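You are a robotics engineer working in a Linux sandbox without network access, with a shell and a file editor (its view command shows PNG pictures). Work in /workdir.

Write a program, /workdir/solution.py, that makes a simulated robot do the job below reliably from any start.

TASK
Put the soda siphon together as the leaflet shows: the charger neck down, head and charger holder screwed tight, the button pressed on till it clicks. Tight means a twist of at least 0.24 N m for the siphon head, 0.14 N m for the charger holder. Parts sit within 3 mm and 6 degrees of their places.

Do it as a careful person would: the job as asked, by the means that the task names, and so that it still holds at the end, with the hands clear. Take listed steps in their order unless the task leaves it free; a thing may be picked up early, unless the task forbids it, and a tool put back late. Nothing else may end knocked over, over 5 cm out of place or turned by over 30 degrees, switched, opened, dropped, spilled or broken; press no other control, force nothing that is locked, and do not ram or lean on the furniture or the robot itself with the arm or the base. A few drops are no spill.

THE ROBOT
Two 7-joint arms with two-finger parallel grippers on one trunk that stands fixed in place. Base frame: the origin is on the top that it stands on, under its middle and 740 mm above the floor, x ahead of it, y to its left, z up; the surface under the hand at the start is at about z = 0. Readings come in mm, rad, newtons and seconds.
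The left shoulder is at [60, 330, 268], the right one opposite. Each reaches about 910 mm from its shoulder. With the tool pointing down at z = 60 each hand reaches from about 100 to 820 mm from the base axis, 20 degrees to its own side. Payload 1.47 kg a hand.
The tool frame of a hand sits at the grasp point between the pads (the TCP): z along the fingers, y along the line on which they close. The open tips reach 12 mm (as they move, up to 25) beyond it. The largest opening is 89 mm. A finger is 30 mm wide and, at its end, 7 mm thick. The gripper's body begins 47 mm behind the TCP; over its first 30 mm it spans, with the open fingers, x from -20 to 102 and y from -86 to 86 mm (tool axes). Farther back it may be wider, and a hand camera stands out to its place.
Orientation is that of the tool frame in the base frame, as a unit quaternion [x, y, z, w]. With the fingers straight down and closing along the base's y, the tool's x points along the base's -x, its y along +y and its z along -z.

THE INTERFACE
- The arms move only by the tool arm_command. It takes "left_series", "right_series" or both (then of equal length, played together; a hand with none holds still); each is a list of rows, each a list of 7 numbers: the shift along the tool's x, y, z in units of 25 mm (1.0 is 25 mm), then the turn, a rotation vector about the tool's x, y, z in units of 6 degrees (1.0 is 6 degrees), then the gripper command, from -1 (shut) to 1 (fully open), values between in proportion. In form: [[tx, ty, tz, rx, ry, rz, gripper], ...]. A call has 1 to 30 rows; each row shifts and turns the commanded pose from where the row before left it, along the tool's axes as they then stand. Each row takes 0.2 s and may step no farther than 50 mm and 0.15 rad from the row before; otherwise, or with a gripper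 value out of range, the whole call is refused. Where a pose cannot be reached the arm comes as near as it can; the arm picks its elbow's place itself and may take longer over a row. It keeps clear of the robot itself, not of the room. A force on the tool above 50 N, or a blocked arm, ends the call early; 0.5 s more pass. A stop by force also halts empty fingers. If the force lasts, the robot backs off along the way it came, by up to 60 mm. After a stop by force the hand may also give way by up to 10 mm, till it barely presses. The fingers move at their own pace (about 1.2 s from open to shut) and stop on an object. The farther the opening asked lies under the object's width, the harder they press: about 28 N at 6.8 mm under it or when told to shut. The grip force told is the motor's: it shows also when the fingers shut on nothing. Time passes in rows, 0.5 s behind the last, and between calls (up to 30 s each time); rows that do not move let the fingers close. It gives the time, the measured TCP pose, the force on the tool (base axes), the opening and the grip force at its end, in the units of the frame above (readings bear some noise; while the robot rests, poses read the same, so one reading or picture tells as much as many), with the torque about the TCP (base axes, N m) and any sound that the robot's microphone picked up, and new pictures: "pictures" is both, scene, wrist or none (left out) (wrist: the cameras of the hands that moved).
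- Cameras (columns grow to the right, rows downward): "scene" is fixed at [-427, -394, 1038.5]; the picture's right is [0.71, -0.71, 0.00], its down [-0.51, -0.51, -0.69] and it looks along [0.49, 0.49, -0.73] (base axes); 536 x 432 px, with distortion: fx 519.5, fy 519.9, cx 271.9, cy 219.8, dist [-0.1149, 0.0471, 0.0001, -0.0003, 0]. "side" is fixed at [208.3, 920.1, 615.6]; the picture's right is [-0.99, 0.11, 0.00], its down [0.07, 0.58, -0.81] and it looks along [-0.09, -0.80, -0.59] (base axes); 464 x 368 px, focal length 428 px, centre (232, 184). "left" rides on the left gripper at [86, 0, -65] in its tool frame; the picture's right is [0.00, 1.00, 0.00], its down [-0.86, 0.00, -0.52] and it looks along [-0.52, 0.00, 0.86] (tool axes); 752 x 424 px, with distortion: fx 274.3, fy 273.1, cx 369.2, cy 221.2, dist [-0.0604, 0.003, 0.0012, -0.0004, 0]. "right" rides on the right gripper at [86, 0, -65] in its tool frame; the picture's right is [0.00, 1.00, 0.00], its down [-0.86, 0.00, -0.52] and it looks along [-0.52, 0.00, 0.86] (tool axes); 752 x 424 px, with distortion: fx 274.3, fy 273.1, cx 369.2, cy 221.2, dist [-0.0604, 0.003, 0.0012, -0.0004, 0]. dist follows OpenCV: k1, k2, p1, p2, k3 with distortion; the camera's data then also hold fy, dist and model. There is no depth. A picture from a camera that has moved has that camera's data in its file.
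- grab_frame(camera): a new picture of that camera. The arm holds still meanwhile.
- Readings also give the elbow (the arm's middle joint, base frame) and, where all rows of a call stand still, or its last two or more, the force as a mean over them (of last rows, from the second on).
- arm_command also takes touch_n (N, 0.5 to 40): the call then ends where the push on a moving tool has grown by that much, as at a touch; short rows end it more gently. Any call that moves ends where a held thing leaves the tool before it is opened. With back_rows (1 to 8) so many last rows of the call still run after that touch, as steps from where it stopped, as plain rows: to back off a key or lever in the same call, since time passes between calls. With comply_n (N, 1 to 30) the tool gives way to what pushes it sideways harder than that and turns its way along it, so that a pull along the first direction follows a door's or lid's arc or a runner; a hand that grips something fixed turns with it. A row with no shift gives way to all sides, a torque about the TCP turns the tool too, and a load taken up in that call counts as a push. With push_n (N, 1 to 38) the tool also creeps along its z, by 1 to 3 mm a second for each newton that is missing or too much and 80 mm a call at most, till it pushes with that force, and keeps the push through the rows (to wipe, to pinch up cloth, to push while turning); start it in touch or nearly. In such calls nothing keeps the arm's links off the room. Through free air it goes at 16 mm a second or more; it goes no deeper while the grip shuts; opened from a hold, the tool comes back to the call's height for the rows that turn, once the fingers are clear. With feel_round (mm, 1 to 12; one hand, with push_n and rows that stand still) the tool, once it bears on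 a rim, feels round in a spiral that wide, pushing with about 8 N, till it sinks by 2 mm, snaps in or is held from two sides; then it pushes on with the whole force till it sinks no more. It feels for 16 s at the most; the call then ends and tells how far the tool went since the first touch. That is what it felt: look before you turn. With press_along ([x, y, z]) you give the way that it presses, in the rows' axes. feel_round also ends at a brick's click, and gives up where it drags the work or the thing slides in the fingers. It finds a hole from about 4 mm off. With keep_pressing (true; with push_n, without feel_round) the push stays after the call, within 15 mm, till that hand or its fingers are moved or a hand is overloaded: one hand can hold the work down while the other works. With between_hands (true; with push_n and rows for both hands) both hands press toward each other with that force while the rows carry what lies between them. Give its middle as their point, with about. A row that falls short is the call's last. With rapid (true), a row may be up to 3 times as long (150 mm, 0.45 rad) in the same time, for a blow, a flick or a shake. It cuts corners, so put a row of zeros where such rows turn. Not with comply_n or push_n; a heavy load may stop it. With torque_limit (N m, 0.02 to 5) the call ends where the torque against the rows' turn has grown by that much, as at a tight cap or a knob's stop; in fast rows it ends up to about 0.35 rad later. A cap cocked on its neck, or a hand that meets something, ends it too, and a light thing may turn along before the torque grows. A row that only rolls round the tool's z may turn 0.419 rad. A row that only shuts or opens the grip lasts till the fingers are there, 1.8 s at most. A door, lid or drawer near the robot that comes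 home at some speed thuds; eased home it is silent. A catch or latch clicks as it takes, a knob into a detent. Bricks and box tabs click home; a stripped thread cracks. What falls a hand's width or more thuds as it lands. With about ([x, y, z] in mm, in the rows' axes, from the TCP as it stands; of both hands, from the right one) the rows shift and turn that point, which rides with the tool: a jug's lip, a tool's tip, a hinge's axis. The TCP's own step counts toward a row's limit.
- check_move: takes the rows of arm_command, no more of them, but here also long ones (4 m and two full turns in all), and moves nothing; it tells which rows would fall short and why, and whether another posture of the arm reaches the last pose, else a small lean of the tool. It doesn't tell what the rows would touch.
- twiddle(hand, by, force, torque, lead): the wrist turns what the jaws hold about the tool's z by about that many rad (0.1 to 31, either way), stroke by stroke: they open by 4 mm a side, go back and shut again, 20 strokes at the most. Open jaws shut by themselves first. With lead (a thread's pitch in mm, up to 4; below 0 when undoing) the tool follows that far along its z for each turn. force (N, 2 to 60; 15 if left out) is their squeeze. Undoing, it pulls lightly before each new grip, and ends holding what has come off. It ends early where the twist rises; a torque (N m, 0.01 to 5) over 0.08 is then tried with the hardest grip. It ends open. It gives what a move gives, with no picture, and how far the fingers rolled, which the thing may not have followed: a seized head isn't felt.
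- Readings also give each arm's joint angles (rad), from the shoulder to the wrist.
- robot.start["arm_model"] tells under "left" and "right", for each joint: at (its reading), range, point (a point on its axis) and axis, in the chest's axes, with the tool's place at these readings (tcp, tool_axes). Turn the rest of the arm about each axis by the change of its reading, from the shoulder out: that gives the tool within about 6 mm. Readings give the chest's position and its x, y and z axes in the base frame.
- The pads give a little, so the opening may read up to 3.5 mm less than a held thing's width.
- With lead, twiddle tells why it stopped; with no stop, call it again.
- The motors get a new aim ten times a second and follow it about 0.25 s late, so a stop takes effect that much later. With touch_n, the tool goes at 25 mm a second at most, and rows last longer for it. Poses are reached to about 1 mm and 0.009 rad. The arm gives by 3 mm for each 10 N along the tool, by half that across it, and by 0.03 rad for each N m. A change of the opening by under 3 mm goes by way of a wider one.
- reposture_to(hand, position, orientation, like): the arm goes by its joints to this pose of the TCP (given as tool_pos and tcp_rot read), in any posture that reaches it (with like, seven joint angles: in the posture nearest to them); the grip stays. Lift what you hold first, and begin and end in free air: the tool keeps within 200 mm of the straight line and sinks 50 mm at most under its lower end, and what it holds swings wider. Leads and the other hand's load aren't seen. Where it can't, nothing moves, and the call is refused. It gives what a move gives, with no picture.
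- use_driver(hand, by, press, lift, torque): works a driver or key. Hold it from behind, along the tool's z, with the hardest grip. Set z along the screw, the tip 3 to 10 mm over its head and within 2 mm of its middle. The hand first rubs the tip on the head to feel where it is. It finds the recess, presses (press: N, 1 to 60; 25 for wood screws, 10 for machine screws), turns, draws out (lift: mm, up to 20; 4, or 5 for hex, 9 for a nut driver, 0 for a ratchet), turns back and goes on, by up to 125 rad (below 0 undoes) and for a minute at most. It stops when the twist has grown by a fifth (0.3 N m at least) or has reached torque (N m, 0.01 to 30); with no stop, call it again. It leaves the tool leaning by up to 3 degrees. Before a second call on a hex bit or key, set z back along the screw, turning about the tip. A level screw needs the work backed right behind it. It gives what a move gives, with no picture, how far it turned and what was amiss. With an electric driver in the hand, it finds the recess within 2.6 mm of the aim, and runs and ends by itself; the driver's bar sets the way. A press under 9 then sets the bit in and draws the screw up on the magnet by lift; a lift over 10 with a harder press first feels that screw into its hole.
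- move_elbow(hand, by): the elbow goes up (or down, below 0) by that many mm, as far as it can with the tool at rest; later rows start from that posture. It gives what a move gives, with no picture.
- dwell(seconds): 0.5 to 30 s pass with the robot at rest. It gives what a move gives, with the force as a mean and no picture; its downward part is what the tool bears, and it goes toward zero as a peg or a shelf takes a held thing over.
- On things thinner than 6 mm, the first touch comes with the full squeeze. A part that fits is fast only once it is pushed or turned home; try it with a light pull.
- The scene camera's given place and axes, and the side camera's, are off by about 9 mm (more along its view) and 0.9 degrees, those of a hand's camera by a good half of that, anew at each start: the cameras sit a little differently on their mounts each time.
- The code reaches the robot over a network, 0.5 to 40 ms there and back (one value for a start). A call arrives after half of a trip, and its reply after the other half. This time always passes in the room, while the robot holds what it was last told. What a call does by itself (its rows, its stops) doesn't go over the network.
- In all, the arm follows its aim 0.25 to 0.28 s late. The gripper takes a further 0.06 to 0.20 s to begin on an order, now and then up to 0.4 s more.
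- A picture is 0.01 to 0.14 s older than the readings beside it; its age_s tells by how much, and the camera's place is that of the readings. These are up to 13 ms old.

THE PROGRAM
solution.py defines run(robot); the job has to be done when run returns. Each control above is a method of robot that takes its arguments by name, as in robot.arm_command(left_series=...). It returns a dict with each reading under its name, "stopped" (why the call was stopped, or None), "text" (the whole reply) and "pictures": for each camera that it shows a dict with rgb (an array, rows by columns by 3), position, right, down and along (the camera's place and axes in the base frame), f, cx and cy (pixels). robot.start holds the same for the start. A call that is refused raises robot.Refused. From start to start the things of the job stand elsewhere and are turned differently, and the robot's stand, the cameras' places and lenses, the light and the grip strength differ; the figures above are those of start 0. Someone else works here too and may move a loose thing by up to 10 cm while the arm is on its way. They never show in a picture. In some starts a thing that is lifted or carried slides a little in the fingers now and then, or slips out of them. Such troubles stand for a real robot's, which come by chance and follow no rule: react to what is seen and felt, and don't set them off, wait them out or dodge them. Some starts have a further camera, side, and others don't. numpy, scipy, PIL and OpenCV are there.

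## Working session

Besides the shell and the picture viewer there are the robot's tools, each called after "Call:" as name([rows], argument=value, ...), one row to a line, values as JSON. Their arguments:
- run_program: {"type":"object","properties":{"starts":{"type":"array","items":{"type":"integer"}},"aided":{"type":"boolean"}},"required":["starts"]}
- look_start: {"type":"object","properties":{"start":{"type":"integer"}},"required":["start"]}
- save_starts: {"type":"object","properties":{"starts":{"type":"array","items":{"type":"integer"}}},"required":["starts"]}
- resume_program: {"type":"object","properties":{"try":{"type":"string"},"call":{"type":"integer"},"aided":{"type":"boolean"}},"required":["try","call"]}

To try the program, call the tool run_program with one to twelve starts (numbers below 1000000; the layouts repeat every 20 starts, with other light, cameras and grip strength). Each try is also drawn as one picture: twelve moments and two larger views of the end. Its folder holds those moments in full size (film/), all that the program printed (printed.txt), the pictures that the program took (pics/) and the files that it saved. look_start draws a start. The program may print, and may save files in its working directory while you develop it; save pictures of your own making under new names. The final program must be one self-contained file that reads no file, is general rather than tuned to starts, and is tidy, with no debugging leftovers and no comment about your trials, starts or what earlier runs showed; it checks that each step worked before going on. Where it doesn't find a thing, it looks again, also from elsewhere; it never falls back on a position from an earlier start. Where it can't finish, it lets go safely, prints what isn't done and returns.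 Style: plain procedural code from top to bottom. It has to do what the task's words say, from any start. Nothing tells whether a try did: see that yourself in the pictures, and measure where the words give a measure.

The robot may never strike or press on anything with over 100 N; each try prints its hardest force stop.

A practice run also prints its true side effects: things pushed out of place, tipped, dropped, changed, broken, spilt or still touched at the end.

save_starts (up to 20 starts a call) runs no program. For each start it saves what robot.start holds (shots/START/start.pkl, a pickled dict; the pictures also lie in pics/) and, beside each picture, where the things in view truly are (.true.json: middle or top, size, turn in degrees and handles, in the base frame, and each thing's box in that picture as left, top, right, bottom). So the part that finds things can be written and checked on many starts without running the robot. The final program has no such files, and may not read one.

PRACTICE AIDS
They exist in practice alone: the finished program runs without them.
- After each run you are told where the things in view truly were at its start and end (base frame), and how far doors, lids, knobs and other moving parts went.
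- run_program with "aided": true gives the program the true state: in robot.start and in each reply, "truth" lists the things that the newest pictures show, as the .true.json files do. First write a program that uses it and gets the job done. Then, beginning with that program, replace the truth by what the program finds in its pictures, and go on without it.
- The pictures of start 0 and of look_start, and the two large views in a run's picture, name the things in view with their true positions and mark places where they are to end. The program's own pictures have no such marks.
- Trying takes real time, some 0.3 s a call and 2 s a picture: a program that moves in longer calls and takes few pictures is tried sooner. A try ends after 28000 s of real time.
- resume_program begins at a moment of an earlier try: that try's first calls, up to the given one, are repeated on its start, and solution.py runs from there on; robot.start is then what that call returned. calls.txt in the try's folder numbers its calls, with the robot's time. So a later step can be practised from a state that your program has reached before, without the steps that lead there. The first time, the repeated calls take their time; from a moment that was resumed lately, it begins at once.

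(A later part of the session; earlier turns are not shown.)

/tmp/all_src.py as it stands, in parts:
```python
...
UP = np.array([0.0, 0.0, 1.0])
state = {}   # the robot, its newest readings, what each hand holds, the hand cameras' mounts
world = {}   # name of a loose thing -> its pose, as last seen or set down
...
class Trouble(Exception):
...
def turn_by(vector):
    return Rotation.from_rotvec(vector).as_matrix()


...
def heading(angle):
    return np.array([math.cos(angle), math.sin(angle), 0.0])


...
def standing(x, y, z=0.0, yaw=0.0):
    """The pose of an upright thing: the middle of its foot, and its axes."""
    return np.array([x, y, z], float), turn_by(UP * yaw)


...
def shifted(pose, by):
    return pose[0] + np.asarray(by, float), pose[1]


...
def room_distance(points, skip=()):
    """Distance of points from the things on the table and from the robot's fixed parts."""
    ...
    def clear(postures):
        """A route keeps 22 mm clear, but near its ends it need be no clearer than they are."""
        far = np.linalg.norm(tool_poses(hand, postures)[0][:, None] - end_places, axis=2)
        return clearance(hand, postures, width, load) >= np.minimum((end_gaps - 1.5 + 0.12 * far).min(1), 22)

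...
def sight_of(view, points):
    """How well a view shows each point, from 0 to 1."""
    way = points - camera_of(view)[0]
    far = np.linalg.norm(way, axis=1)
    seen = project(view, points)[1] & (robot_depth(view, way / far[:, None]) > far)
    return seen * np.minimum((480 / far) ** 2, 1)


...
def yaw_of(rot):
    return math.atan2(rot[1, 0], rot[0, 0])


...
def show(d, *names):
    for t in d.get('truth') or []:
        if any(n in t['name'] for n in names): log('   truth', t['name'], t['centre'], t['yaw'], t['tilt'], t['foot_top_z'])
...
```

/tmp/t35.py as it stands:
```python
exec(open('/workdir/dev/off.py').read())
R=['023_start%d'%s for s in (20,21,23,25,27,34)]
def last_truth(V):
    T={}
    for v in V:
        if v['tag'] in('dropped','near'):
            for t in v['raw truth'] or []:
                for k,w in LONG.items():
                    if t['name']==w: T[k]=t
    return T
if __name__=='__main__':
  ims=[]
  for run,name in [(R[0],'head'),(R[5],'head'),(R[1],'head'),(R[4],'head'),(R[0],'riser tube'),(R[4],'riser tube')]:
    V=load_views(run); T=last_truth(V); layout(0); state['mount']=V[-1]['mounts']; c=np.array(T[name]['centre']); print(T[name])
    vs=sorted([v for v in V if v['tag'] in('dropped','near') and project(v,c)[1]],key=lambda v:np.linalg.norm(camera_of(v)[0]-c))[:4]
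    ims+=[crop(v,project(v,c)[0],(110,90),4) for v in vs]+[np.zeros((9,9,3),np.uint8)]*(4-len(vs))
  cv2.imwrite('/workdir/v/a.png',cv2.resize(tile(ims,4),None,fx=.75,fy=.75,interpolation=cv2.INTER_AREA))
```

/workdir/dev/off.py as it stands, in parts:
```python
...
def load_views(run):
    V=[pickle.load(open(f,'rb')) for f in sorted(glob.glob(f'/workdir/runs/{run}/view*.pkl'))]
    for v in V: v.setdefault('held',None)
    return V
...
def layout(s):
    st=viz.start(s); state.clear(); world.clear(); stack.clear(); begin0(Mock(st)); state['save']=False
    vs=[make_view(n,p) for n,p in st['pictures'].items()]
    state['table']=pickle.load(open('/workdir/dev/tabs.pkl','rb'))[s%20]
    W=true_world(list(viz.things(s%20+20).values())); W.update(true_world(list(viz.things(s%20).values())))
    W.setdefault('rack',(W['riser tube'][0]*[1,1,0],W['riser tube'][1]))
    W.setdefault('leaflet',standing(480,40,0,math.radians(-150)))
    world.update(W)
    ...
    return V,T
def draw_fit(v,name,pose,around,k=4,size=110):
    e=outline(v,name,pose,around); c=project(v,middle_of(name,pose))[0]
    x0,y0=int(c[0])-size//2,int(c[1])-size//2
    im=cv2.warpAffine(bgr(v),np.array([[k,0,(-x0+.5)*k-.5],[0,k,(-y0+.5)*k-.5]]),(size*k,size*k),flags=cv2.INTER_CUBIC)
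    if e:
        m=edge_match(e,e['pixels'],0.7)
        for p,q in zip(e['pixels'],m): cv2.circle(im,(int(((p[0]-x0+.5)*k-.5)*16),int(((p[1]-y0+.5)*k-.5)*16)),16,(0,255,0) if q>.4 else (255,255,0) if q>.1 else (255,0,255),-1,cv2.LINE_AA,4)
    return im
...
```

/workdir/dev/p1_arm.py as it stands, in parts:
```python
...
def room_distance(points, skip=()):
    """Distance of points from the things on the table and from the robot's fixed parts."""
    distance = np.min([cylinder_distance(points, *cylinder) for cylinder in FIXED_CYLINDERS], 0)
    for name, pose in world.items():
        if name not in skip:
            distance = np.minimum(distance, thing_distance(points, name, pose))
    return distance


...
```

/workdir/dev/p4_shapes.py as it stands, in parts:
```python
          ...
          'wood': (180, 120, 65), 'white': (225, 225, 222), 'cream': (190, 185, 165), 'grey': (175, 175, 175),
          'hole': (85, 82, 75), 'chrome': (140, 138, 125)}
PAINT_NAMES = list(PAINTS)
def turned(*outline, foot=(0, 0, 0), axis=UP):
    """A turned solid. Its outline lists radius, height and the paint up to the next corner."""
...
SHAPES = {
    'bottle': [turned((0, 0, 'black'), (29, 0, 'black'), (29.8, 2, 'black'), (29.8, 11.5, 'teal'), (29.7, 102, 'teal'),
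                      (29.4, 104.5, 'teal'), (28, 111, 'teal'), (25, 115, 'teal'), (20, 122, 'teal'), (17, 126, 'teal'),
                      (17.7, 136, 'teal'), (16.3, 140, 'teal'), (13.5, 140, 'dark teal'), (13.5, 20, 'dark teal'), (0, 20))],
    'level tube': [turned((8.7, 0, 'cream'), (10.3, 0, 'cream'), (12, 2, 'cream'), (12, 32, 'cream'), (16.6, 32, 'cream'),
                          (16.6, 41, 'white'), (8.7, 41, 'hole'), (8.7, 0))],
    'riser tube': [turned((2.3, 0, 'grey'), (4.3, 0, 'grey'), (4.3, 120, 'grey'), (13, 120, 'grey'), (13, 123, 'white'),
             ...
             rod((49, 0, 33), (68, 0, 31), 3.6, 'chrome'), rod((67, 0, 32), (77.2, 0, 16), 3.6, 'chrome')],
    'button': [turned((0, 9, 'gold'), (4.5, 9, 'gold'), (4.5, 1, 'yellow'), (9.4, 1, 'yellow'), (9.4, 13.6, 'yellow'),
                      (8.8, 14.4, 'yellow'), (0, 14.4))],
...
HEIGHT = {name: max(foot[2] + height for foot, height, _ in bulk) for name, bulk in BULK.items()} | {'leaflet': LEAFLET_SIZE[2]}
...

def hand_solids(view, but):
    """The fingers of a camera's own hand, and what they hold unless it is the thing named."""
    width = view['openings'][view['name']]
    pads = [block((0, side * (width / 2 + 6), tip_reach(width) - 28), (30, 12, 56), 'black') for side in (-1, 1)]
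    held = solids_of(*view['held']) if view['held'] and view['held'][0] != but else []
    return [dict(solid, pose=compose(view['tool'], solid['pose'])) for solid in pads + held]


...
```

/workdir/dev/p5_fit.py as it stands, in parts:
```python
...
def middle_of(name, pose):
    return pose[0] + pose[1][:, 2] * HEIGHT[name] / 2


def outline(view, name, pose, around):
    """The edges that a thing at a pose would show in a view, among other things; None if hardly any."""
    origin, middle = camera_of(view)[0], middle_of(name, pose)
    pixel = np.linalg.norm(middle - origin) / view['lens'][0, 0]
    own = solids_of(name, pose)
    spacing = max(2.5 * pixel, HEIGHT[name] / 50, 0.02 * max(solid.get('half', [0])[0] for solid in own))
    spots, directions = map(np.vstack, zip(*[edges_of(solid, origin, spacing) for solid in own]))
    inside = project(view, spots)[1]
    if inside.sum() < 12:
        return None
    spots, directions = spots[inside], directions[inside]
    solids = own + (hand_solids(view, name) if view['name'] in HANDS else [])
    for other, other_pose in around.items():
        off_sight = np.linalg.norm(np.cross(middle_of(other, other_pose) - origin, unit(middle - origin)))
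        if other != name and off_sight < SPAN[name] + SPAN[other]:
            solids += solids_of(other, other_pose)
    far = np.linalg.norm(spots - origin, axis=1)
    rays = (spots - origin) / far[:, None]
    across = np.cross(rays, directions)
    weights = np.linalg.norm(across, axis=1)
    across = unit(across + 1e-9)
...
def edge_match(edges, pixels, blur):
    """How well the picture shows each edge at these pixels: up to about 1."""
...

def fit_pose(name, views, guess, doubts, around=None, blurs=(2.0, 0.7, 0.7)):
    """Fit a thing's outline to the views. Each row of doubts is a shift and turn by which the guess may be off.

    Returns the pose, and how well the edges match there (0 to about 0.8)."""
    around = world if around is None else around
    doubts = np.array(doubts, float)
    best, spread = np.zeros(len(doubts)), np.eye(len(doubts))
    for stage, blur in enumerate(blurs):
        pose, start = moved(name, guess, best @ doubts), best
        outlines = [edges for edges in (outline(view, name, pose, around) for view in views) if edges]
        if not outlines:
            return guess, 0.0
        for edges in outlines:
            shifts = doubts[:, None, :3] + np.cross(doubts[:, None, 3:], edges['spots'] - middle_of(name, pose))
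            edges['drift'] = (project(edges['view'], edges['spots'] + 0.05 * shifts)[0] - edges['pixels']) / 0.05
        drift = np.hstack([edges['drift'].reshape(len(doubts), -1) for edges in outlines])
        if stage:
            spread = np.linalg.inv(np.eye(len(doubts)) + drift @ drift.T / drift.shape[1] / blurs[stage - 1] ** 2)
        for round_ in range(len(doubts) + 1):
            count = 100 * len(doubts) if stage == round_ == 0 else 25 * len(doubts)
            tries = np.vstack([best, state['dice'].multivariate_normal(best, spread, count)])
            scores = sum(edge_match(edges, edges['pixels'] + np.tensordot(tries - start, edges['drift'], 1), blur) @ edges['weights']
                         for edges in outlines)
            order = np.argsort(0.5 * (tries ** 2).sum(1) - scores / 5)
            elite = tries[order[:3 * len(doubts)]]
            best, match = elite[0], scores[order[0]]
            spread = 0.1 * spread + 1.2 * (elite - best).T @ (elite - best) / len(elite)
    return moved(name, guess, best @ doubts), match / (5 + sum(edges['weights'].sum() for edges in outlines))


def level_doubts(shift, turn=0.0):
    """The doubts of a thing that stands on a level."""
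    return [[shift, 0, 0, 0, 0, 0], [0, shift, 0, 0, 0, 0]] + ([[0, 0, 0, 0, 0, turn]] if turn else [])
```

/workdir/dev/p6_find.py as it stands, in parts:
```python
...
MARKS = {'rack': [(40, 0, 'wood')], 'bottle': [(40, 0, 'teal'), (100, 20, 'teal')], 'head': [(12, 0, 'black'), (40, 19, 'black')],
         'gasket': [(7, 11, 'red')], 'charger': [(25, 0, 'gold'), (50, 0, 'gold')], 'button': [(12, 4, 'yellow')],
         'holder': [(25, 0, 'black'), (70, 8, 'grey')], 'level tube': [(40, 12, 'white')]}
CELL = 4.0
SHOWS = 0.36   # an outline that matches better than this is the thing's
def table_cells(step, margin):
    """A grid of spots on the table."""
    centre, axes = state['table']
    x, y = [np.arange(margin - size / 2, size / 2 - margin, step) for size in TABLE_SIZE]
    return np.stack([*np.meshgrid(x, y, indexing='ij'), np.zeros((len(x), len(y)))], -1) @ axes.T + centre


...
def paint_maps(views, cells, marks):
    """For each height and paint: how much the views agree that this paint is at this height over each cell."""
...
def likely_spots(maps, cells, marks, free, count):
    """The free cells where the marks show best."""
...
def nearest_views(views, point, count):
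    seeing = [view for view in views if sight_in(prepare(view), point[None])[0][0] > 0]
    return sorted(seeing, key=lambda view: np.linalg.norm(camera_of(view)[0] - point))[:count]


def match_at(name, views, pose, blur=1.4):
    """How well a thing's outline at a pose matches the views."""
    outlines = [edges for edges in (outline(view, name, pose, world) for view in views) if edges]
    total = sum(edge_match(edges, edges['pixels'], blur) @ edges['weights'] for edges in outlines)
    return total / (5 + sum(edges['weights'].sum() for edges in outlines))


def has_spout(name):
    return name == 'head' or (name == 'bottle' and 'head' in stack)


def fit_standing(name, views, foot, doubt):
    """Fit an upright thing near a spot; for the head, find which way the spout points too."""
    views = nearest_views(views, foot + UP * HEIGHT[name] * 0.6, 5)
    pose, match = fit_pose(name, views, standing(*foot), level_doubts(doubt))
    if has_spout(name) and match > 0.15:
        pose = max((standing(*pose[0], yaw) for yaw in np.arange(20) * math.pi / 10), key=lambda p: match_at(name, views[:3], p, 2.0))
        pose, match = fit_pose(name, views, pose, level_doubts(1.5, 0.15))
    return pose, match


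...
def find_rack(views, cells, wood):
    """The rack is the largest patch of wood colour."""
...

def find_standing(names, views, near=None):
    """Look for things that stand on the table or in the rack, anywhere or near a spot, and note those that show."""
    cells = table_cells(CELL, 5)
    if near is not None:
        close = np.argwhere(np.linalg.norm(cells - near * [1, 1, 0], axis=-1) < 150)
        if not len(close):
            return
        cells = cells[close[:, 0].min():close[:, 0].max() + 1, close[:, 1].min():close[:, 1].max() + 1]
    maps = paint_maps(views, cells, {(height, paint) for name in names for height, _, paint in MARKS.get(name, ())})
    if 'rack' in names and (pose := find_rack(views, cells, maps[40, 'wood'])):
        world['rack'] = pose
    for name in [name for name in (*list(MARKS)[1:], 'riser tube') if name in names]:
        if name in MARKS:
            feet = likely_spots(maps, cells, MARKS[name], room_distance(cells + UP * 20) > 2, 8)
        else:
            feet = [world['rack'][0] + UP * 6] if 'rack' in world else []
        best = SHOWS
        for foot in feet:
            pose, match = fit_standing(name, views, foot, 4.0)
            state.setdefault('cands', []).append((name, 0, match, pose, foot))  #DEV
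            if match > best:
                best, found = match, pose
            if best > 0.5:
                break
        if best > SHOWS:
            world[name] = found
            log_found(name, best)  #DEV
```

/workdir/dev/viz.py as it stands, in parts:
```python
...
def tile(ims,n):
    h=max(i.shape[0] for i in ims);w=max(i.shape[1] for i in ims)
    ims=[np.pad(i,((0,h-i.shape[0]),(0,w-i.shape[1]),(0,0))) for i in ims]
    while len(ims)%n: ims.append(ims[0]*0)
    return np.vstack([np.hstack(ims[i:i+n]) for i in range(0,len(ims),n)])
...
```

View /workdir/v/a.png

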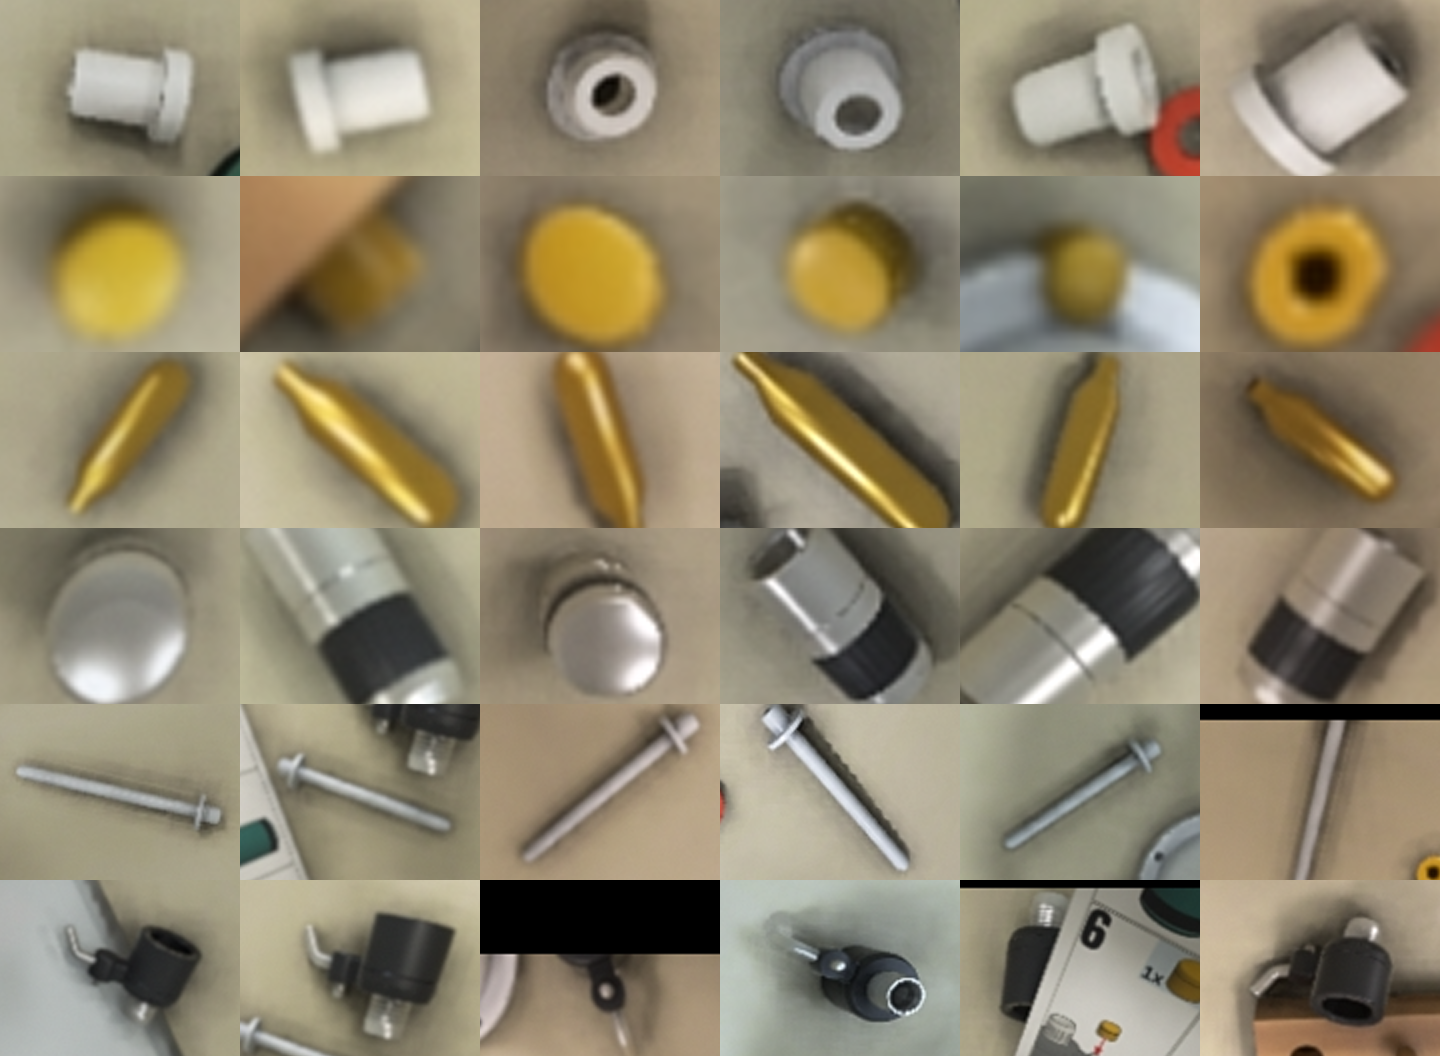

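```bash
cd /workdir/dev; python - <<'E'
import re
s=open('p4_shapes.py').read()
s=s.replace("""[turned((8.7, 0, 'cream'), (10.3, 0, 'cream'), (12, 2, 'cream'), (12, 32, 'cream'), (16.6, 32, 'cream'),
                          (16.6, 41, 'white'), (8.7, 41, 'hole'), (8.7, 0))]""","""[turned((6.2, 0, 'white'), (10.3, 0, 'white'), (12, 2, 'cream'), (12, 32, 'cream'), (16.6, 32, 'cream'),
                          (16.6, 41, 'white'), (8.7, 41, 'hole'), (8.7, 6, 'hole'), (6.2, 5, 'hole'), (6.2, 0))]""")
s=s.replace("turned((0, 9, 'gold'), (4.5, 9, 'gold'), (4.5, 1, 'yellow')","turned((0, 9, 'black'), (3.8, 9, 'black'), (3.8, 1, 'yellow')")
s=s.replace('''def hand_solids(''','''def skin_of(name, pose):
    """Points all over the turned surfaces of a part, about 1.5 mm apart."""
    if name + ' skin' not in state:
        rings = []
        for solid in [solid for solid in SHAPES[name] if 'corners' in solid]:
            for a, b in zip(solid['corners'], solid['corners'][1:]):
                for radius, height in np.linspace(a, b, 1 + int(np.linalg.norm(b - a) / 1.5), endpoint=False):
                    ring = np.array([radius * heading(angle) for angle in np.linspace(0, 2 * math.pi, 2 + int(4.2 * radius))[1:]])
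                    rings.append(solid['pose'][0] + (ring + UP * height) @ solid['pose'][1].T)
        state[name + ' skin'] = np.vstack(rings)
    return pose[0] + state[name + ' skin'] @ pose[1].T


def hand_solids(''')
open('p4_shapes.py','w').write(s)

s=open('p6_find.py').read()
a=s.index('def match_at'); b=s.index('def has_spout')
s=s[:a]+'''def evidence_for(name, views, pose, blur=1.0):
    """How much the views speak for a thing at a pose: each edge that shows adds to it, each one that is missing takes from it."""
    outlines = [edges for edges in (outline(view, name, pose, world) for view in views) if edges]
    return sum((edge_match(edges, edges['pixels'], blur) - 0.2) @ edges['weights'] for edges in outlines)


'''+s[b:]
s=s.replace("""pose = max((standing(*pose[0], yaw) for yaw in np.arange(20) * math.pi / 10), key=lambda p: match_at(name, views[:3], p, 2.0))""",
"""pose = max((standing(*pose[0], yaw) for yaw in np.arange(72) * math.pi / 36), key=lambda p: evidence_for(name, views[:3], p, 1.4))""")
s=s.replace('''def find_standing(names, views, near=None):
    """Look for things that stand on the table or in the rack, anywhere or near a spot, and note those that show."""
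    cells = table_cells(CELL, 5)
    if near is not None:
        close = np.argwhere(np.linalg.norm(cells - near * [1, 1, 0], axis=-1) < 150)
        if not len(close):
            return
        cells = cells[close[:, 0].min():close[:, 0].max() + 1, close[:, 1].min():close[:, 1].max() + 1]
''','''def find_standing(names, views):
    """Look for things that stand on the table or in the rack, and note those that show."""
    cells = table_cells(CELL, 5)
''')
s+='''

# ---------------------------------------------------------------- finding a part that has fallen or been moved

# the paint that a part shows when it lies, its height then, its length, and how far its middle is from the part's foot
STREAK = {'bottle': ('teal', 35, 100, 62), 'level tube': ('white', 18, 24, 22), 'riser tube': ('grey', 9, 120, 66),
          'gasket': ('red', 16, 0, 4), 'head': ('black', 28, 30, 24), 'button': ('yellow', 10, 0, 7.5),
          'charger': ('gold', 10, 45, 35), 'holder': ('black', 22, 12, 48)}

# the tilts, and the turns about their own axes, in which the parts come to rest when they fall
ON_ITS_SIDE, UPSIDE_DOWN = (math.pi / 2, 0.0), (math.pi, 0.0)
RESTS = {'bottle': [ON_ITS_SIDE], 'level tube': [(1.42, 0.0), UPSIDE_DOWN], 'riser tube': [(1.5, 0.0)], 'gasket': [ON_ITS_SIDE],
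         'head': [(math.pi / 2, 1.29), (math.pi / 2, -1.29)], 'button': [ON_ITS_SIDE, UPSIDE_DOWN],
         'charger': [ON_ITS_SIDE], 'holder': [ON_ITS_SIDE, UPSIDE_DOWN]}


def resting(name, spot, tilt, spin, yaw):
    """The pose of a part that rests on the table over a spot, its top tilted toward yaw."""
    rot = turn_by(UP * yaw) @ turn_by([0.0, tilt, 0.0]) @ turn_by(UP * spin)
    pose = spot - STREAK[name][3] * rot[:, 2], rot
    return shifted(pose, -UP * skin_of(name, pose)[:, 2].min())


def doubts_of(name, pose, shift):
    """The doubts of a part that rests on the table."""
    lies = abs(pose[1][2, 2]) < 0.9
    return level_doubts(shift, min(2 * shift / HEIGHT[name], 0.3) if lies or has_spout(name) else 0.0)


def likely_streaks(name, views, cells, free, count):
    """The spots and directions in which a streak of a part's paint shows best."""
    paint, height, length, _ = STREAK[name]
    shows = paint_maps(views, cells, [(height, paint)])[height, paint] * free
    grid, yaws = np.mgrid[-17:18, -17:18].transpose(1, 2, 0) * CELL, np.arange(36) * math.pi / 36
    likeness = []
    for yaw in yaws:
        along, across = np.abs(grid @ turn_by(UP * yaw)[:2, :2]).transpose(2, 0, 1)
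        core, halo = [np.exp(-(np.maximum(along - length / 2, 0) ** 2 + across ** 2) / wide ** 2) for wide in (4.0, 25.0)]
        likeness.append(cv2.filter2D(shows, -1, core / core.sum() - halo / halo.sum()))
    best = np.max(likeness, 0)
    peaks = (best == ndimage.maximum_filter(best, 11)) & (best > 0.03)
    order = np.argsort(-best[peaks])[:count]
    return zip(cells[peaks][order], yaws[np.argmax(likeness, 0)][peaks][order] + yaw_of(state['table'][1]))


def fit_fallen(name, views, spot, yaw):
    """Fit a part near a spot in each way in which it may have come to rest. Returns the best poses with their matches."""
    views = nearest_views(views, spot + UP * STREAK[name][1], 4)
    count = 2 if STREAK[name][2] > 40 else 12
    seeds = [resting(name, spot, *rest, yaw + 2 * math.pi * k / count)
             for rest in RESTS[name] for k in range(1 if rest == UPSIDE_DOWN else count)]
    rough = [fit_pose(name, views[:3], seed, doubts_of(name, seed, 6.0), (2.0,))[0] for seed in seeds]
    rough.sort(key=lambda pose: -evidence_for(name, views, pose, 2.0))
    return [fit_pose(name, views, pose, doubts_of(name, pose, 2.5)) for pose in rough[:4]]


def find_part(name, views, near, reach):
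    """Look for a part within reach of a spot, standing or fallen, and note it if it shows."""
    cells = table_cells(CELL, 5)
    free = (room_distance(cells + UP * 20) > 2) & (np.linalg.norm((cells - near)[..., :2], axis=-1) < reach)
    if name in MARKS:
        maps = paint_maps(views, cells, {(height, paint) for height, _, paint in MARKS[name]})
        feet = likely_spots(maps, cells, MARKS[name], free, 5)
    else:
        world['rack'] = find_rack(views, cells, paint_maps(views, cells, [(40, 'wood')])[40, 'wood']) or world['rack']
        feet = [world['rack'][0] + UP * 6]
    fits = [fit_standing(name, views, foot, 4.0) for foot in feet]
    for spot, yaw in likely_streaks(name, views, cells, free, 4) if not (name == 'bottle' and stack) else ():
        fits += fit_fallen(name, views, spot, yaw)
    state['fits'] = fits  #DEV
    fits = [fit for fit in fits if fit[1] > SHOWS]
    if fits:
        world[name], match = max(fits, key=lambda fit: evidence_for(name, nearest_views(views, middle_of(name, fit[0]), 4), fit[0]))
        log_found(name, match)  #DEV
'''
open('p6_find.py','w').write(s)
s=open('p5_fit.py').read()
s=s.replace("""def fit_pose(name, views, guess, doubts, around=None, blurs=(2.0, 0.7, 0.7)):""","""def fit_pose(name, views, guess, doubts, blurs=(2.0, 0.7, 0.7)):""")
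s=s.replace("    around = world if around is None else around\n","").replace("outline(view, name, pose, around) for view","outline(view, name, pose) for view")
s=s.replace("def outline(view, name, pose, around):","def outline(view, name, pose):").replace("in around.items()","in world.items()").replace("among other things;","among the other things;")
open('p5_fit.py','w').write(s)
s=open('p6_find.py').read(); s=s.replace("outline(view, name, pose, world)","outline(view, name, pose)"); open('p6_find.py','w').write(s)
s=open('off.py').read(); s=s.replace("def draw_fit(v,name,pose,around,k=4","def draw_fit(v,name,pose,k=4").replace("outline(v,name,pose,around)","outline(v,name,pose)"); open('off.py','w').write(s)
E
cat > /tmp/t45.py <<'E'
exec(open('/tmp/t35.py').read().split("if __name__")[0])
log_found=lambda *a:None
names=sys.argv[2].split(',') if len(sys.argv)>2 else ['level tube','riser tube','gasket','charger','head','button','holder']
def centre(name,pose):
    k=skin_of(name,pose); return (k.min(0)+k.max(0))/2
for i in map(int,sys.argv[1]):
  run=R[i]; V=load_views(run); T=last_truth(V); layout(int(run[-2:])%20); state['mount']=V[-1]['mounts']
  W={k:v for k,v in V[-1]['world'].items() if k in('leaflet','rack','bottle')}
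  vs=[v for v in V if v['tag']=='dropped']
  for name in names:
    if name not in T: continue
    world.clear(); world.update(W); c=np.array(T[name]['centre'])
    near=c+[60,-40,0]
    use=sorted(vs,key=lambda v:-sight_of(v,c[None])[0])[:4]
    t0=time.time(); find_part(name,use,near,250)
    F=sorted([(round(m,2),round(np.linalg.norm(centre(name,p)-c)),round(np.degrees(np.arccos(p[1][2,2].clip(-1,1)))),round(evidence_for(name,nearest_views(use,middle_of(name,p),4),p))) for p,m in state['fits']],reverse=True)
    good=[f for f in F if f[1]<15][:3]; bad=[f for f in F if f[1]>=15][:1]
    print(run[-2:],name[:5],'t',T[name]['tilt'],'FOUND %s t%.0f'%((centre(name,world[name])-c).round(0),np.degrees(np.arccos(world[name][1][2,2].clip(-1,1)))) if name in world else 'none','%.0fs'%(time.time()-t0),str(good).replace('np.float64',''),'bad',str(bad).replace('np.float64',''),flush=True)
E
(python /tmp/t45.py 012 > /tmp/o1 2>&1 & python /tmp/t45.py 345 > /tmp/o2 2>&1; wait); cat /tmp/o1 /tmp/o2 | tr -d '()' | cut -c1-200
```

```text
20 level t 81 FOUND [1. 2. 2.] t81 13s [0.41, 3, 81, 41, 0.41, 3, 81, 41, 0.2, 13, 81, 1] bad [0.14, 179, 81, -5]
[0] rack 988 [-1.41  9.09  0.  ] 0.6200895234115192
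20 riser t 86 FOUND [-1.  1.  4.] t86 6s [0.4, 4, 86, 66, 0.25, 4, 86, 23] bad [0.21, 277, 86, 4]
20 gaske t 0 FOUND [-1.  1.  0.] t0 3s [0.75, 1, 0, 145, 0.27, 12, 90, 14, 0.27, 12, 90, 14] bad []
20 charg t 90 FOUND [ 0.  2. -0.] t90 3s [0.66, 2, 90, 89, 0.55, 2, 90, 70] bad [0.16, 27, 0, -3]
20 head t 90 FOUND [-29.  15. -14.] t90 18s [] bad [0.36, 36, 90, 24]
20 butto t 0 FOUND [-1.  1. -0.] t0 5s [0.72, 1, 0, 67, 0.52, 2, 90, 42, 0.52, 2, 90, 40] bad [0.32, 304, 0, 13]
20 holde t 0 FOUND [1. 1. 0.] t0 10s [0.55, 1, 0, 66] bad [0.18, 20, 90, 0]
21 level t 81 FOUND [2. 2. 2.] t81 11s [0.57, 4, 81, 65, 0.57, 4, 81, 65, 0.55, 4, 81, 64] bad [0.2, 249, 81, 0]
[0] rack 987 [-0.55  3.73  0.  ] 0.5907456344904508
21 riser t 86 FOUND [-0. -1.  4.] t86 5s [0.44, 4, 86, 90, 0.28, 4, 86, 32] bad [0.18, 158, 86, -1]
21 gaske t 0 FOUND [0. 1. 0.] t0 5s [0.75, 1, 0, 160] bad [0.26, 16, 90, 12]
21 charg t 90 FOUND [ 0. -1. -0.] t90 4s [0.67, 1, 90, 88, 0.55, 1, 90, 72] bad [0.27, 146, 90, 10]
21 head t 90 FOUND [-13.   4.   7.] t90 40s [] bad [0.55, 16, 90, 164]
21 butto t 89 FOUND [ 0. -0.  0.] t90 5s [0.61, 0, 90, 27, 0.6, 1, 90, 21, 0.59, 1, 90, 20] bad [0.31, 164, 90, 14]
21 holde t 90 FOUND [1. 2. 0.] t90 11s [0.56, 2, 90, 79, 0.43, 4, 90, 53] bad [0.47, 208, 180, 33]
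23 level t 180 FOUND [ 0. -1. -0.] t180 12s [0.58, 1, 180, 113, 0.23, 5, 0, 10, 0.17, 6, 81, -3] bad [0.08, 249, 81, -20]
[0] rack 579 [2.64 0.9  0.  ] 0.23236235205856698
23 riser t 86 FOUND [ 1. -2.  4.] t86 6s [0.49, 5, 86, 112, 0.33, 5, 86, 55] bad [0.11, 187, 86, -27]
23 gaske t 0 FOUND [1. 0. 0.] t0 3s [0.74, 1, 0, 140] bad [0.33, 15, 90, 21]
23 charg t 90 FOUND [-1. -1. -0.] t90 2s [0.64, 2, 90, 93, 0.52, 2, 90, 72] bad [0.17, 30, 0, -3]
23 head t 0 FOUND [-7.  1. -0.] t0 50s [0.56, 7, 0, 204] bad [0.2, 30, 90, 9]
23 butto t 0 FOUND [ 1.  1. -0.] t0 3s [0.73, 1, 0, 68, 0.55, 2, 90, 42, 0.54, 2, 90, 44] bad []
23 holde t 0 FOUND [-0.  1.  0.] t0 12s [0.55, 1, 0, 69, 0.22, 6, 180, 7] bad [0.19, 25, 90, 1]
25 level t 180 FOUND [ 1.  0. -0.] t180 8s [0.57, 1, 180, 90, 0.23, 4, 81, 9, 0.18, 8, 81, -2] bad [0.06, 248, 0, -26]
[0] rack 968 [-2.21  3.31  0.  ] 0.7708782516272465
25 riser t 86 FOUND [ 1. -1.  4.] t86 6s [0.48, 4, 86, 100, 0.24, 5, 86, 15] bad [0.23, 258, 86, 13]
25 gaske t 180 FOUND [ 0. -1.  0.] t0 3s [0.76, 1, 0, 152, 0.26, 14, 90, 13, 0.25, 13, 90, 11] bad []
25 charg t 90 FOUND [ 1. -1. -0.] t90 2s [0.67, 1, 90, 97, 0.49, 1, 90, 63] bad [0.31, 32, 0, 23]
25 head t 0 FOUND [-4. -3. -0.] t0 51s [0.64, 5, 0, 271, 0.3, 14, 90, 58] bad [0.28, 25, 90, 50]
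25 butto t 0 FOUND [-0.  0. -0.] t0 8s [0.74, 0, 0, 71, 0.55, 2, 90, 47, 0.54, 2, 90, 47] bad [0.49, 293, 90, 29]
25 holde t 90 FOUND [-2.  2.  0.] t90 9s [0.61, 3, 90, 75, 0.51, 2, 90, 57, 0.31, 10, 90, 33] bad [0.46, 26, 90, 24]
27 level t 81 FOUND [-1.  3.  3.] t81 11s [0.52, 4, 81, 55, 0.51, 4, 81, 55, 0.22, 14, 81, 8] bad [0.23, 163, 81, 6]
[0] rack 847 [0.67 6.34 0.  ] 0.5982155573153655
27 riser t 86 FOUND [-1.  1.  4.] t86 7s [0.42, 4, 86, 77, 0.25, 5, 86, 26] bad [0.1, 82, 86, -26]
27 gaske t 0 FOUND [ 0. -0.  0.] t0 6s [0.72, 0, 0, 144, 0.33, 13, 90, 23, 0.32, 14, 90, 21] bad [0.24, 186, 90, 4]
27 charg t 90 FOUND [-0.  1. -0.] t90 2s [0.63, 1, 90, 87, 0.51, 1, 90, 66] bad [0.12, 23, 0, -8]
27 head t 92 FOUND [-8. -2.  5.] t90 20s [0.55, 10, 90, 72] bad [0.36, 21, 90, 27]
27 butto t 0 FOUND [ 2.  0. -0.] t0 3s [0.59, 2, 0, 41, 0.52, 3, 90, 36, 0.5, 2, 90, 33] bad []
27 holde t 90 FOUND [1. 1. 0.] t90 12s [0.52, 1, 90, 72, 0.47, 2, 90, 65, 0.32, 6, 90, 33] bad [0.4, 25, 90, 48]
34 level t 81 FOUND [-2.  1.  2.] t81 11s [0.51, 3, 81, 61, 0.51, 3, 81, 61, 0.5, 3, 81, 58] bad [0.2, 15, 81, 3]
[0] rack 674 [2.8  4.11 0.  ] 0.45450294547901526
34 riser t 86 FOUND [-2.  0.  4.] t86 5s [0.49, 4, 86, 91, 0.23, 6, 86, 16] bad [0.31, 177, 86, 26]
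34 gaske t 0 FOUND [ 0. -0.  0.] t0 4s [0.66, 0, 0, 101, 0.25, 12, 90, 10, 0.22, 12, 90, 6] bad [0.24, 178, 90, 5]
34 charg t 90 FOUND [ 0. -1. -0.] t90 3s [0.63, 1, 90, 87, 0.54, 1, 90, 69] bad [0.31, 211, 90, 14]
34 head t 139 none 18s [0.21, 5, 90, 12] bad [0.26, 272, 90, 11]
34 butto t 180 FOUND [ 0.  0. -0.] t0 3s [0.63, 1, 0, 48, 0.52, 2, 90, 37, 0.52, 1, 90, 39] bad []
34 holde t 90 FOUND [ 1. -0.  0.] t90 10s [0.53, 1, 90, 70, 0.51, 1, 90, 68] bad [0.4, 25, 90, 46]
```

```bash
cd /workdir/dev; python - <<'E'
s=open('p6_find.py').read()
a=s.index("    count = 2 if STREAK"); b=s.index("def find_part")
s=s[:a]+'''    fits = []
    for rest in RESTS[name]:
        count = 1 if rest == UPSIDE_DOWN else 2 if STREAK[name][2] > 40 else 12
        seeds = [resting(name, spot, *rest, yaw + 2 * math.pi * k / count) for k in range(count)]
        rough = [fit_pose(name, views[:3], seed, doubts_of(name, seed, 6.0), (2.0,))[0] for seed in seeds]
        rough.sort(key=lambda pose: -evidence_for(name, views, pose, 1.4))
        fits += [fit_pose(name, views, pose, doubts_of(name, pose, 2.5)) for pose in rough[:3]]
    return fits


'''+s[b:]
s=s.replace("for yaw in np.arange(72) * math.pi / 36), key=lambda p: evidence_for(name, views[:3], p, 1.4))","for yaw in np.arange(48) * math.pi / 24), key=lambda p: evidence_for(name, views[:3], p, 1.4))").replace("if has_spout(name) and match > 0.15:","if has_spout(name) and match > 0.2:")
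open('p6_find.py','w').write(s)
E
cat > /tmp/t46.py <<'E'
exec(open('/tmp/t35.py').read().split("if __name__")[0])
log_found=log=lambda *a:None
ims=[]
for i,name in [(5,'button'),(1,'button'),(5,'holder'),(0,'level tube'),(1,'head'),(4,'head')]:
    run=R[i]; V=load_views(run); T=last_truth(V); layout(int(run[-2:])%20); state['mount']=V[-1]['mounts']
    W={k:v for k,v in V[-1]['world'].items() if k in('leaflet','rack','bottle')}
    vs=[v for v in V if v['tag']=='dropped']
    world.clear(); world.update(W); c=np.array(T[name]['centre'])
    use=sorted(vs,key=lambda v:-sight_of(v,c[None])[0])[:4]
    find_part(name,use,c,60)
    F=sorted([(round(evidence_for(name,use,p)),round(m,2),p[1][:,2].round(1).tolist()) for p,m in state['fits']],reverse=True)
    p=world[name]; print(name,str(F[:5]).replace('np.float64',''), p[0]+p[1]@[27.5*(name=='head'),0,HEIGHT[name]/2]-c)
    k={'button':10,'head':3}.get(name,4)
    ims+=[draw_fit(v,name,p,k,240//k) for v in use]
cv2.imwrite('/workdir/v/a.png',tile(ims,8))
E
python /tmp/t46.py
```

```text
button [(48, (0.63), [0.0, 0.0, 1.0]), (46, (0.49), [0.0, -0.0, -1.0]), (39, (0.52), [-0.1, -1.0, 0.0]), (38, (0.5), [-1.0, -0.1, 0.0]), (36, (0.48), [1.0, 0.0, 0.0])] [ 0.45  0.04 -0.5 ]
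button [(27, (0.61), [0.0, 1.0, 0.0]), (21, (0.6), [-0.0, -1.0, 0.0]), (19, (0.58), [-0.3, 0.9, 0.0]), (18, (0.56), [0.0, 0.0, 1.0]), (5, (0.27), [0.0, 0.0, -1.0])] [ 0.02 -0.28  0.4 ]
holder [(70, (0.53), [-0.1, -1.0, 0.0]), (68, (0.51), [-0.1, -1.0, 0.0]), (46, (0.4), [0.1, 1.0, 0.0]), (-5, (0.17), [0.1, 1.0, 0.0]), (-14, (0.12), [0.0, 0.0, 1.0])] [ 0.47 -0.31  0.2 ]
level tube [(41, (0.41), [0.7, 0.7, 0.2]), (41, (0.41), [0.7, 0.7, 0.2]), (4, (0.2), [0.8, -0.6, 0.2]), (-12, (0.12), [0.0, 0.0, 1.0]), (-15, (0.13), [0.0, 0.0, -1.0])] [-1.52  0.4  -0.32]
head [(164, (0.55), [0.6, 0.8, 0.0]), (94, (0.39), [-0.6, -0.8, 0.0]), (93, (0.37), [-0.6, -0.8, 0.0]), (88, (0.36), [-0.5, -0.9, 0.0]), (82, (0.35), [0.6, 0.8, 0.0])] [ 1.23 -0.13 -0.32]
head [(80, (0.55), [1.0, 0.3, 0.0]), (37, (0.37), [-0.9, -0.4, 0.0]), (36, (0.36), [-0.5, -0.9, 0.0]), (33, (0.3), [1.0, 0.3, 0.0]), (28, (0.29), [0.7, 0.7, 0.0])] [ 1.82 -0.38 -2.32]
```

View /workdir/v/a.png

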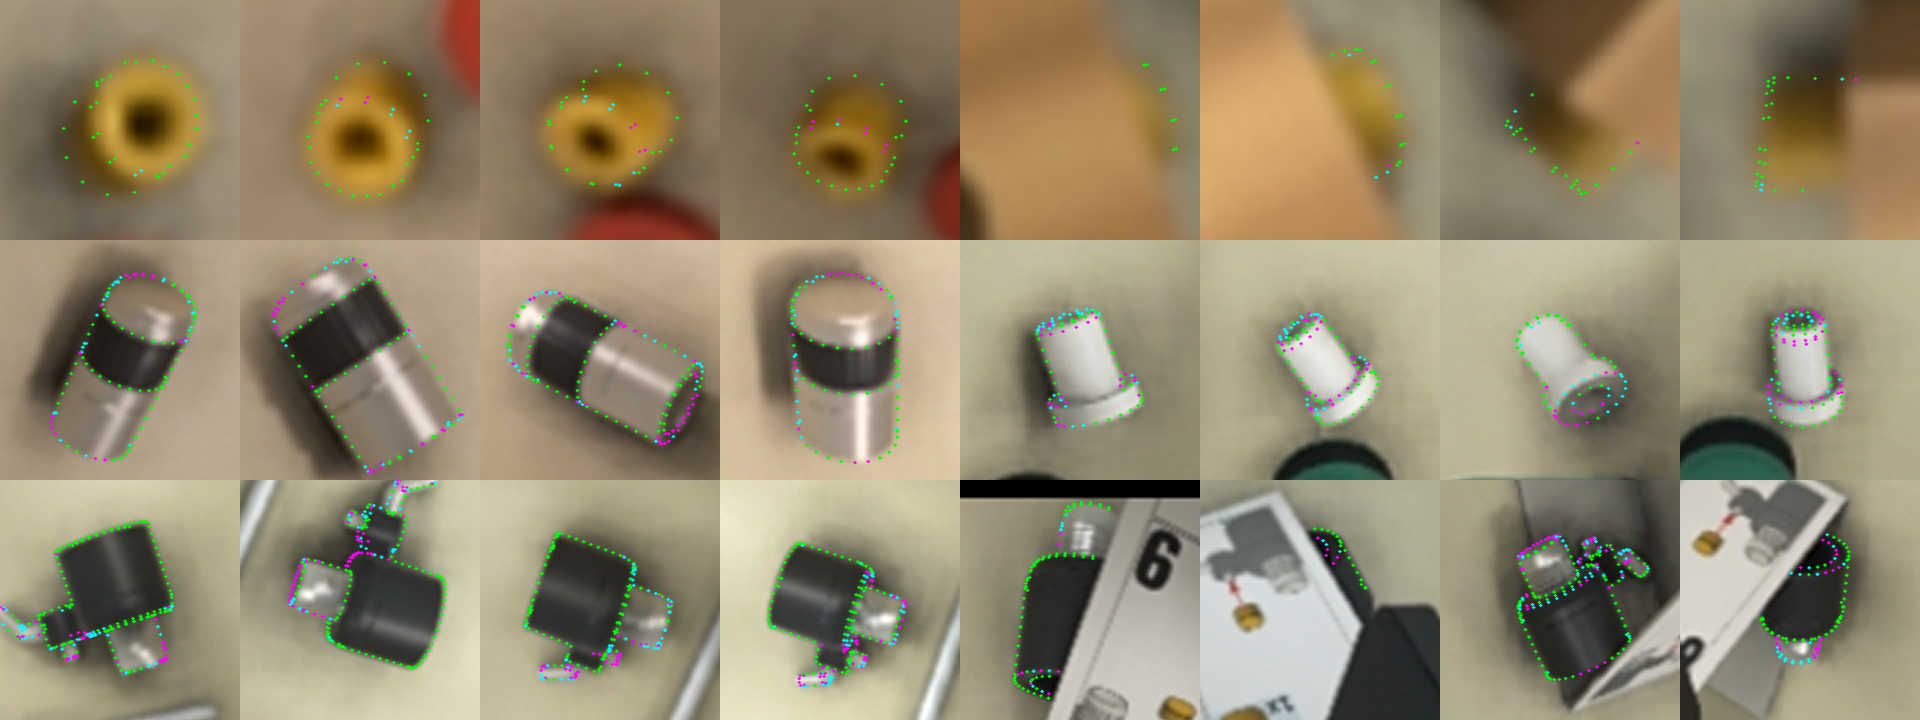

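```bash
cd /workdir/dev; python - <<'E'
s=open('p4_shapes.py').read()
s=s.replace("(10.3, 0, 'white'), (12, 2, 'cream')","(10.3, 0, 'cream'), (12, 2, 'cream')")
s=s.replace("turned((0, 9, 'black'), (3.8, 9, 'black'), (3.8, 1, 'yellow')","turned((0, 13, 'bore'), (3.7, 1, 'yellow')")
s=s.replace("'hole': (85, 82, 75),","'hole': (85, 82, 75), 'bore': (50, 32, 8),")
open('p4_shapes.py','w').write(s)
s=open('p6_find.py').read()
s=s.replace('''for pose in rough[:3]]
    return fits
''','''for pose in rough[:3]]
    if 0.17 < max(match for _, match in fits) < 0.45:
        leaning = np.diag([6.0] * 3 + [min(25 / HEIGHT[name], 0.4)] * 3)
        for pose, _ in sorted(fits, key=lambda fit: -fit[1])[:4]:
            pose, match = fit_pose(name, views, fit_pose(name, views, pose, leaning, (3.0, 2.0))[0], 0.5 * leaning)
            fits += [(pose, match - 0.06)] * int(skin_of(name, pose)[:, 2].min() > -3)
    return fits
''')
open('p6_find.py','w').write(s)
E
sed -i "s/for i,name in \[.*\]:/for i,name in [(5,'button'),(1,'button'),(0,'riser tube'),(0,'level tube'),(0,'head'),(5,'head')]:/; s/p=world\[name\]; print/p=world.get(name) or max(state['fits'],key=lambda f:f[1])[0]; print(name in world,end=' '); print/; s/'head':3}/'head':2,'riser tube':2}/" /tmp/t46.py; time python /tmp/t46.py
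```

```text
True button [(55, (0.58), [0.0, -0.0, -1.0]), (48, (0.63), [0.0, 0.0, 1.0]), (40, (0.52), [-0.1, -1.0, 0.0]), (39, (0.5), [-1.0, -0.0, 0.0]), (37, (0.48), [1.0, 0.0, 0.0])] [ 0.28  0.07 -1.07]
True button [(27, (0.61), [0.0, 1.0, 0.0]), (21, (0.6), [-0.0, -1.0, 0.0]), (21, (0.56), [0.2, 1.0, 0.0]), (18, (0.56), [0.0, 0.0, 1.0]), (7, (0.31), [0.0, 0.0, -1.0])] [ 0.02 -0.28  0.4 ]
True riser tube [(73, (0.36), [0.8, 0.6, 0.1]), (66, (0.4), [0.8, 0.7, 0.1]), (23, (0.26), [-0.7, -0.7, 0.1]), (-31, (0.03), [0.0, 0.0, 1.0])] [-0.52  0.43  2.6 ]
True level tube [(40, (0.42), [0.7, 0.7, 0.2]), (40, (0.42), [0.7, 0.7, 0.2]), (40, (0.36), [0.7, 0.7, 0.1]), (40, (0.35), [0.7, 0.7, 0.1]), (1, (0.2), [-0.7, -0.7, 0.2])] [-1.5   0.38 -0.32]
True head [(28, (0.39), [0.8, 0.6, 0.0]), (26, (0.32), [-0.3, -0.9, -0.2]), (22, (0.32), [0.7, 0.8, 0.0]), (16, (0.3), [-0.3, -1.0, 0.0]), (15, (0.28), [1.0, -0.0, 0.0])] [ -9.22   8.04 -21.32]
False head [(35, (0.21), [-0.9, 0.5, -0.2]), (34, (0.21), [-0.9, 0.5, -0.2]), (22, (0.25), [-0.9, -0.5, 0.0]), (18, (0.22), [0.2, -1.0, 0.0]), (16, (0.22), [-0.9, 0.5, 0.0])] [-34.44  -3.39  -5.32]
real	0m52.564s
user	0m55.389s
sys	0m0.688s
```

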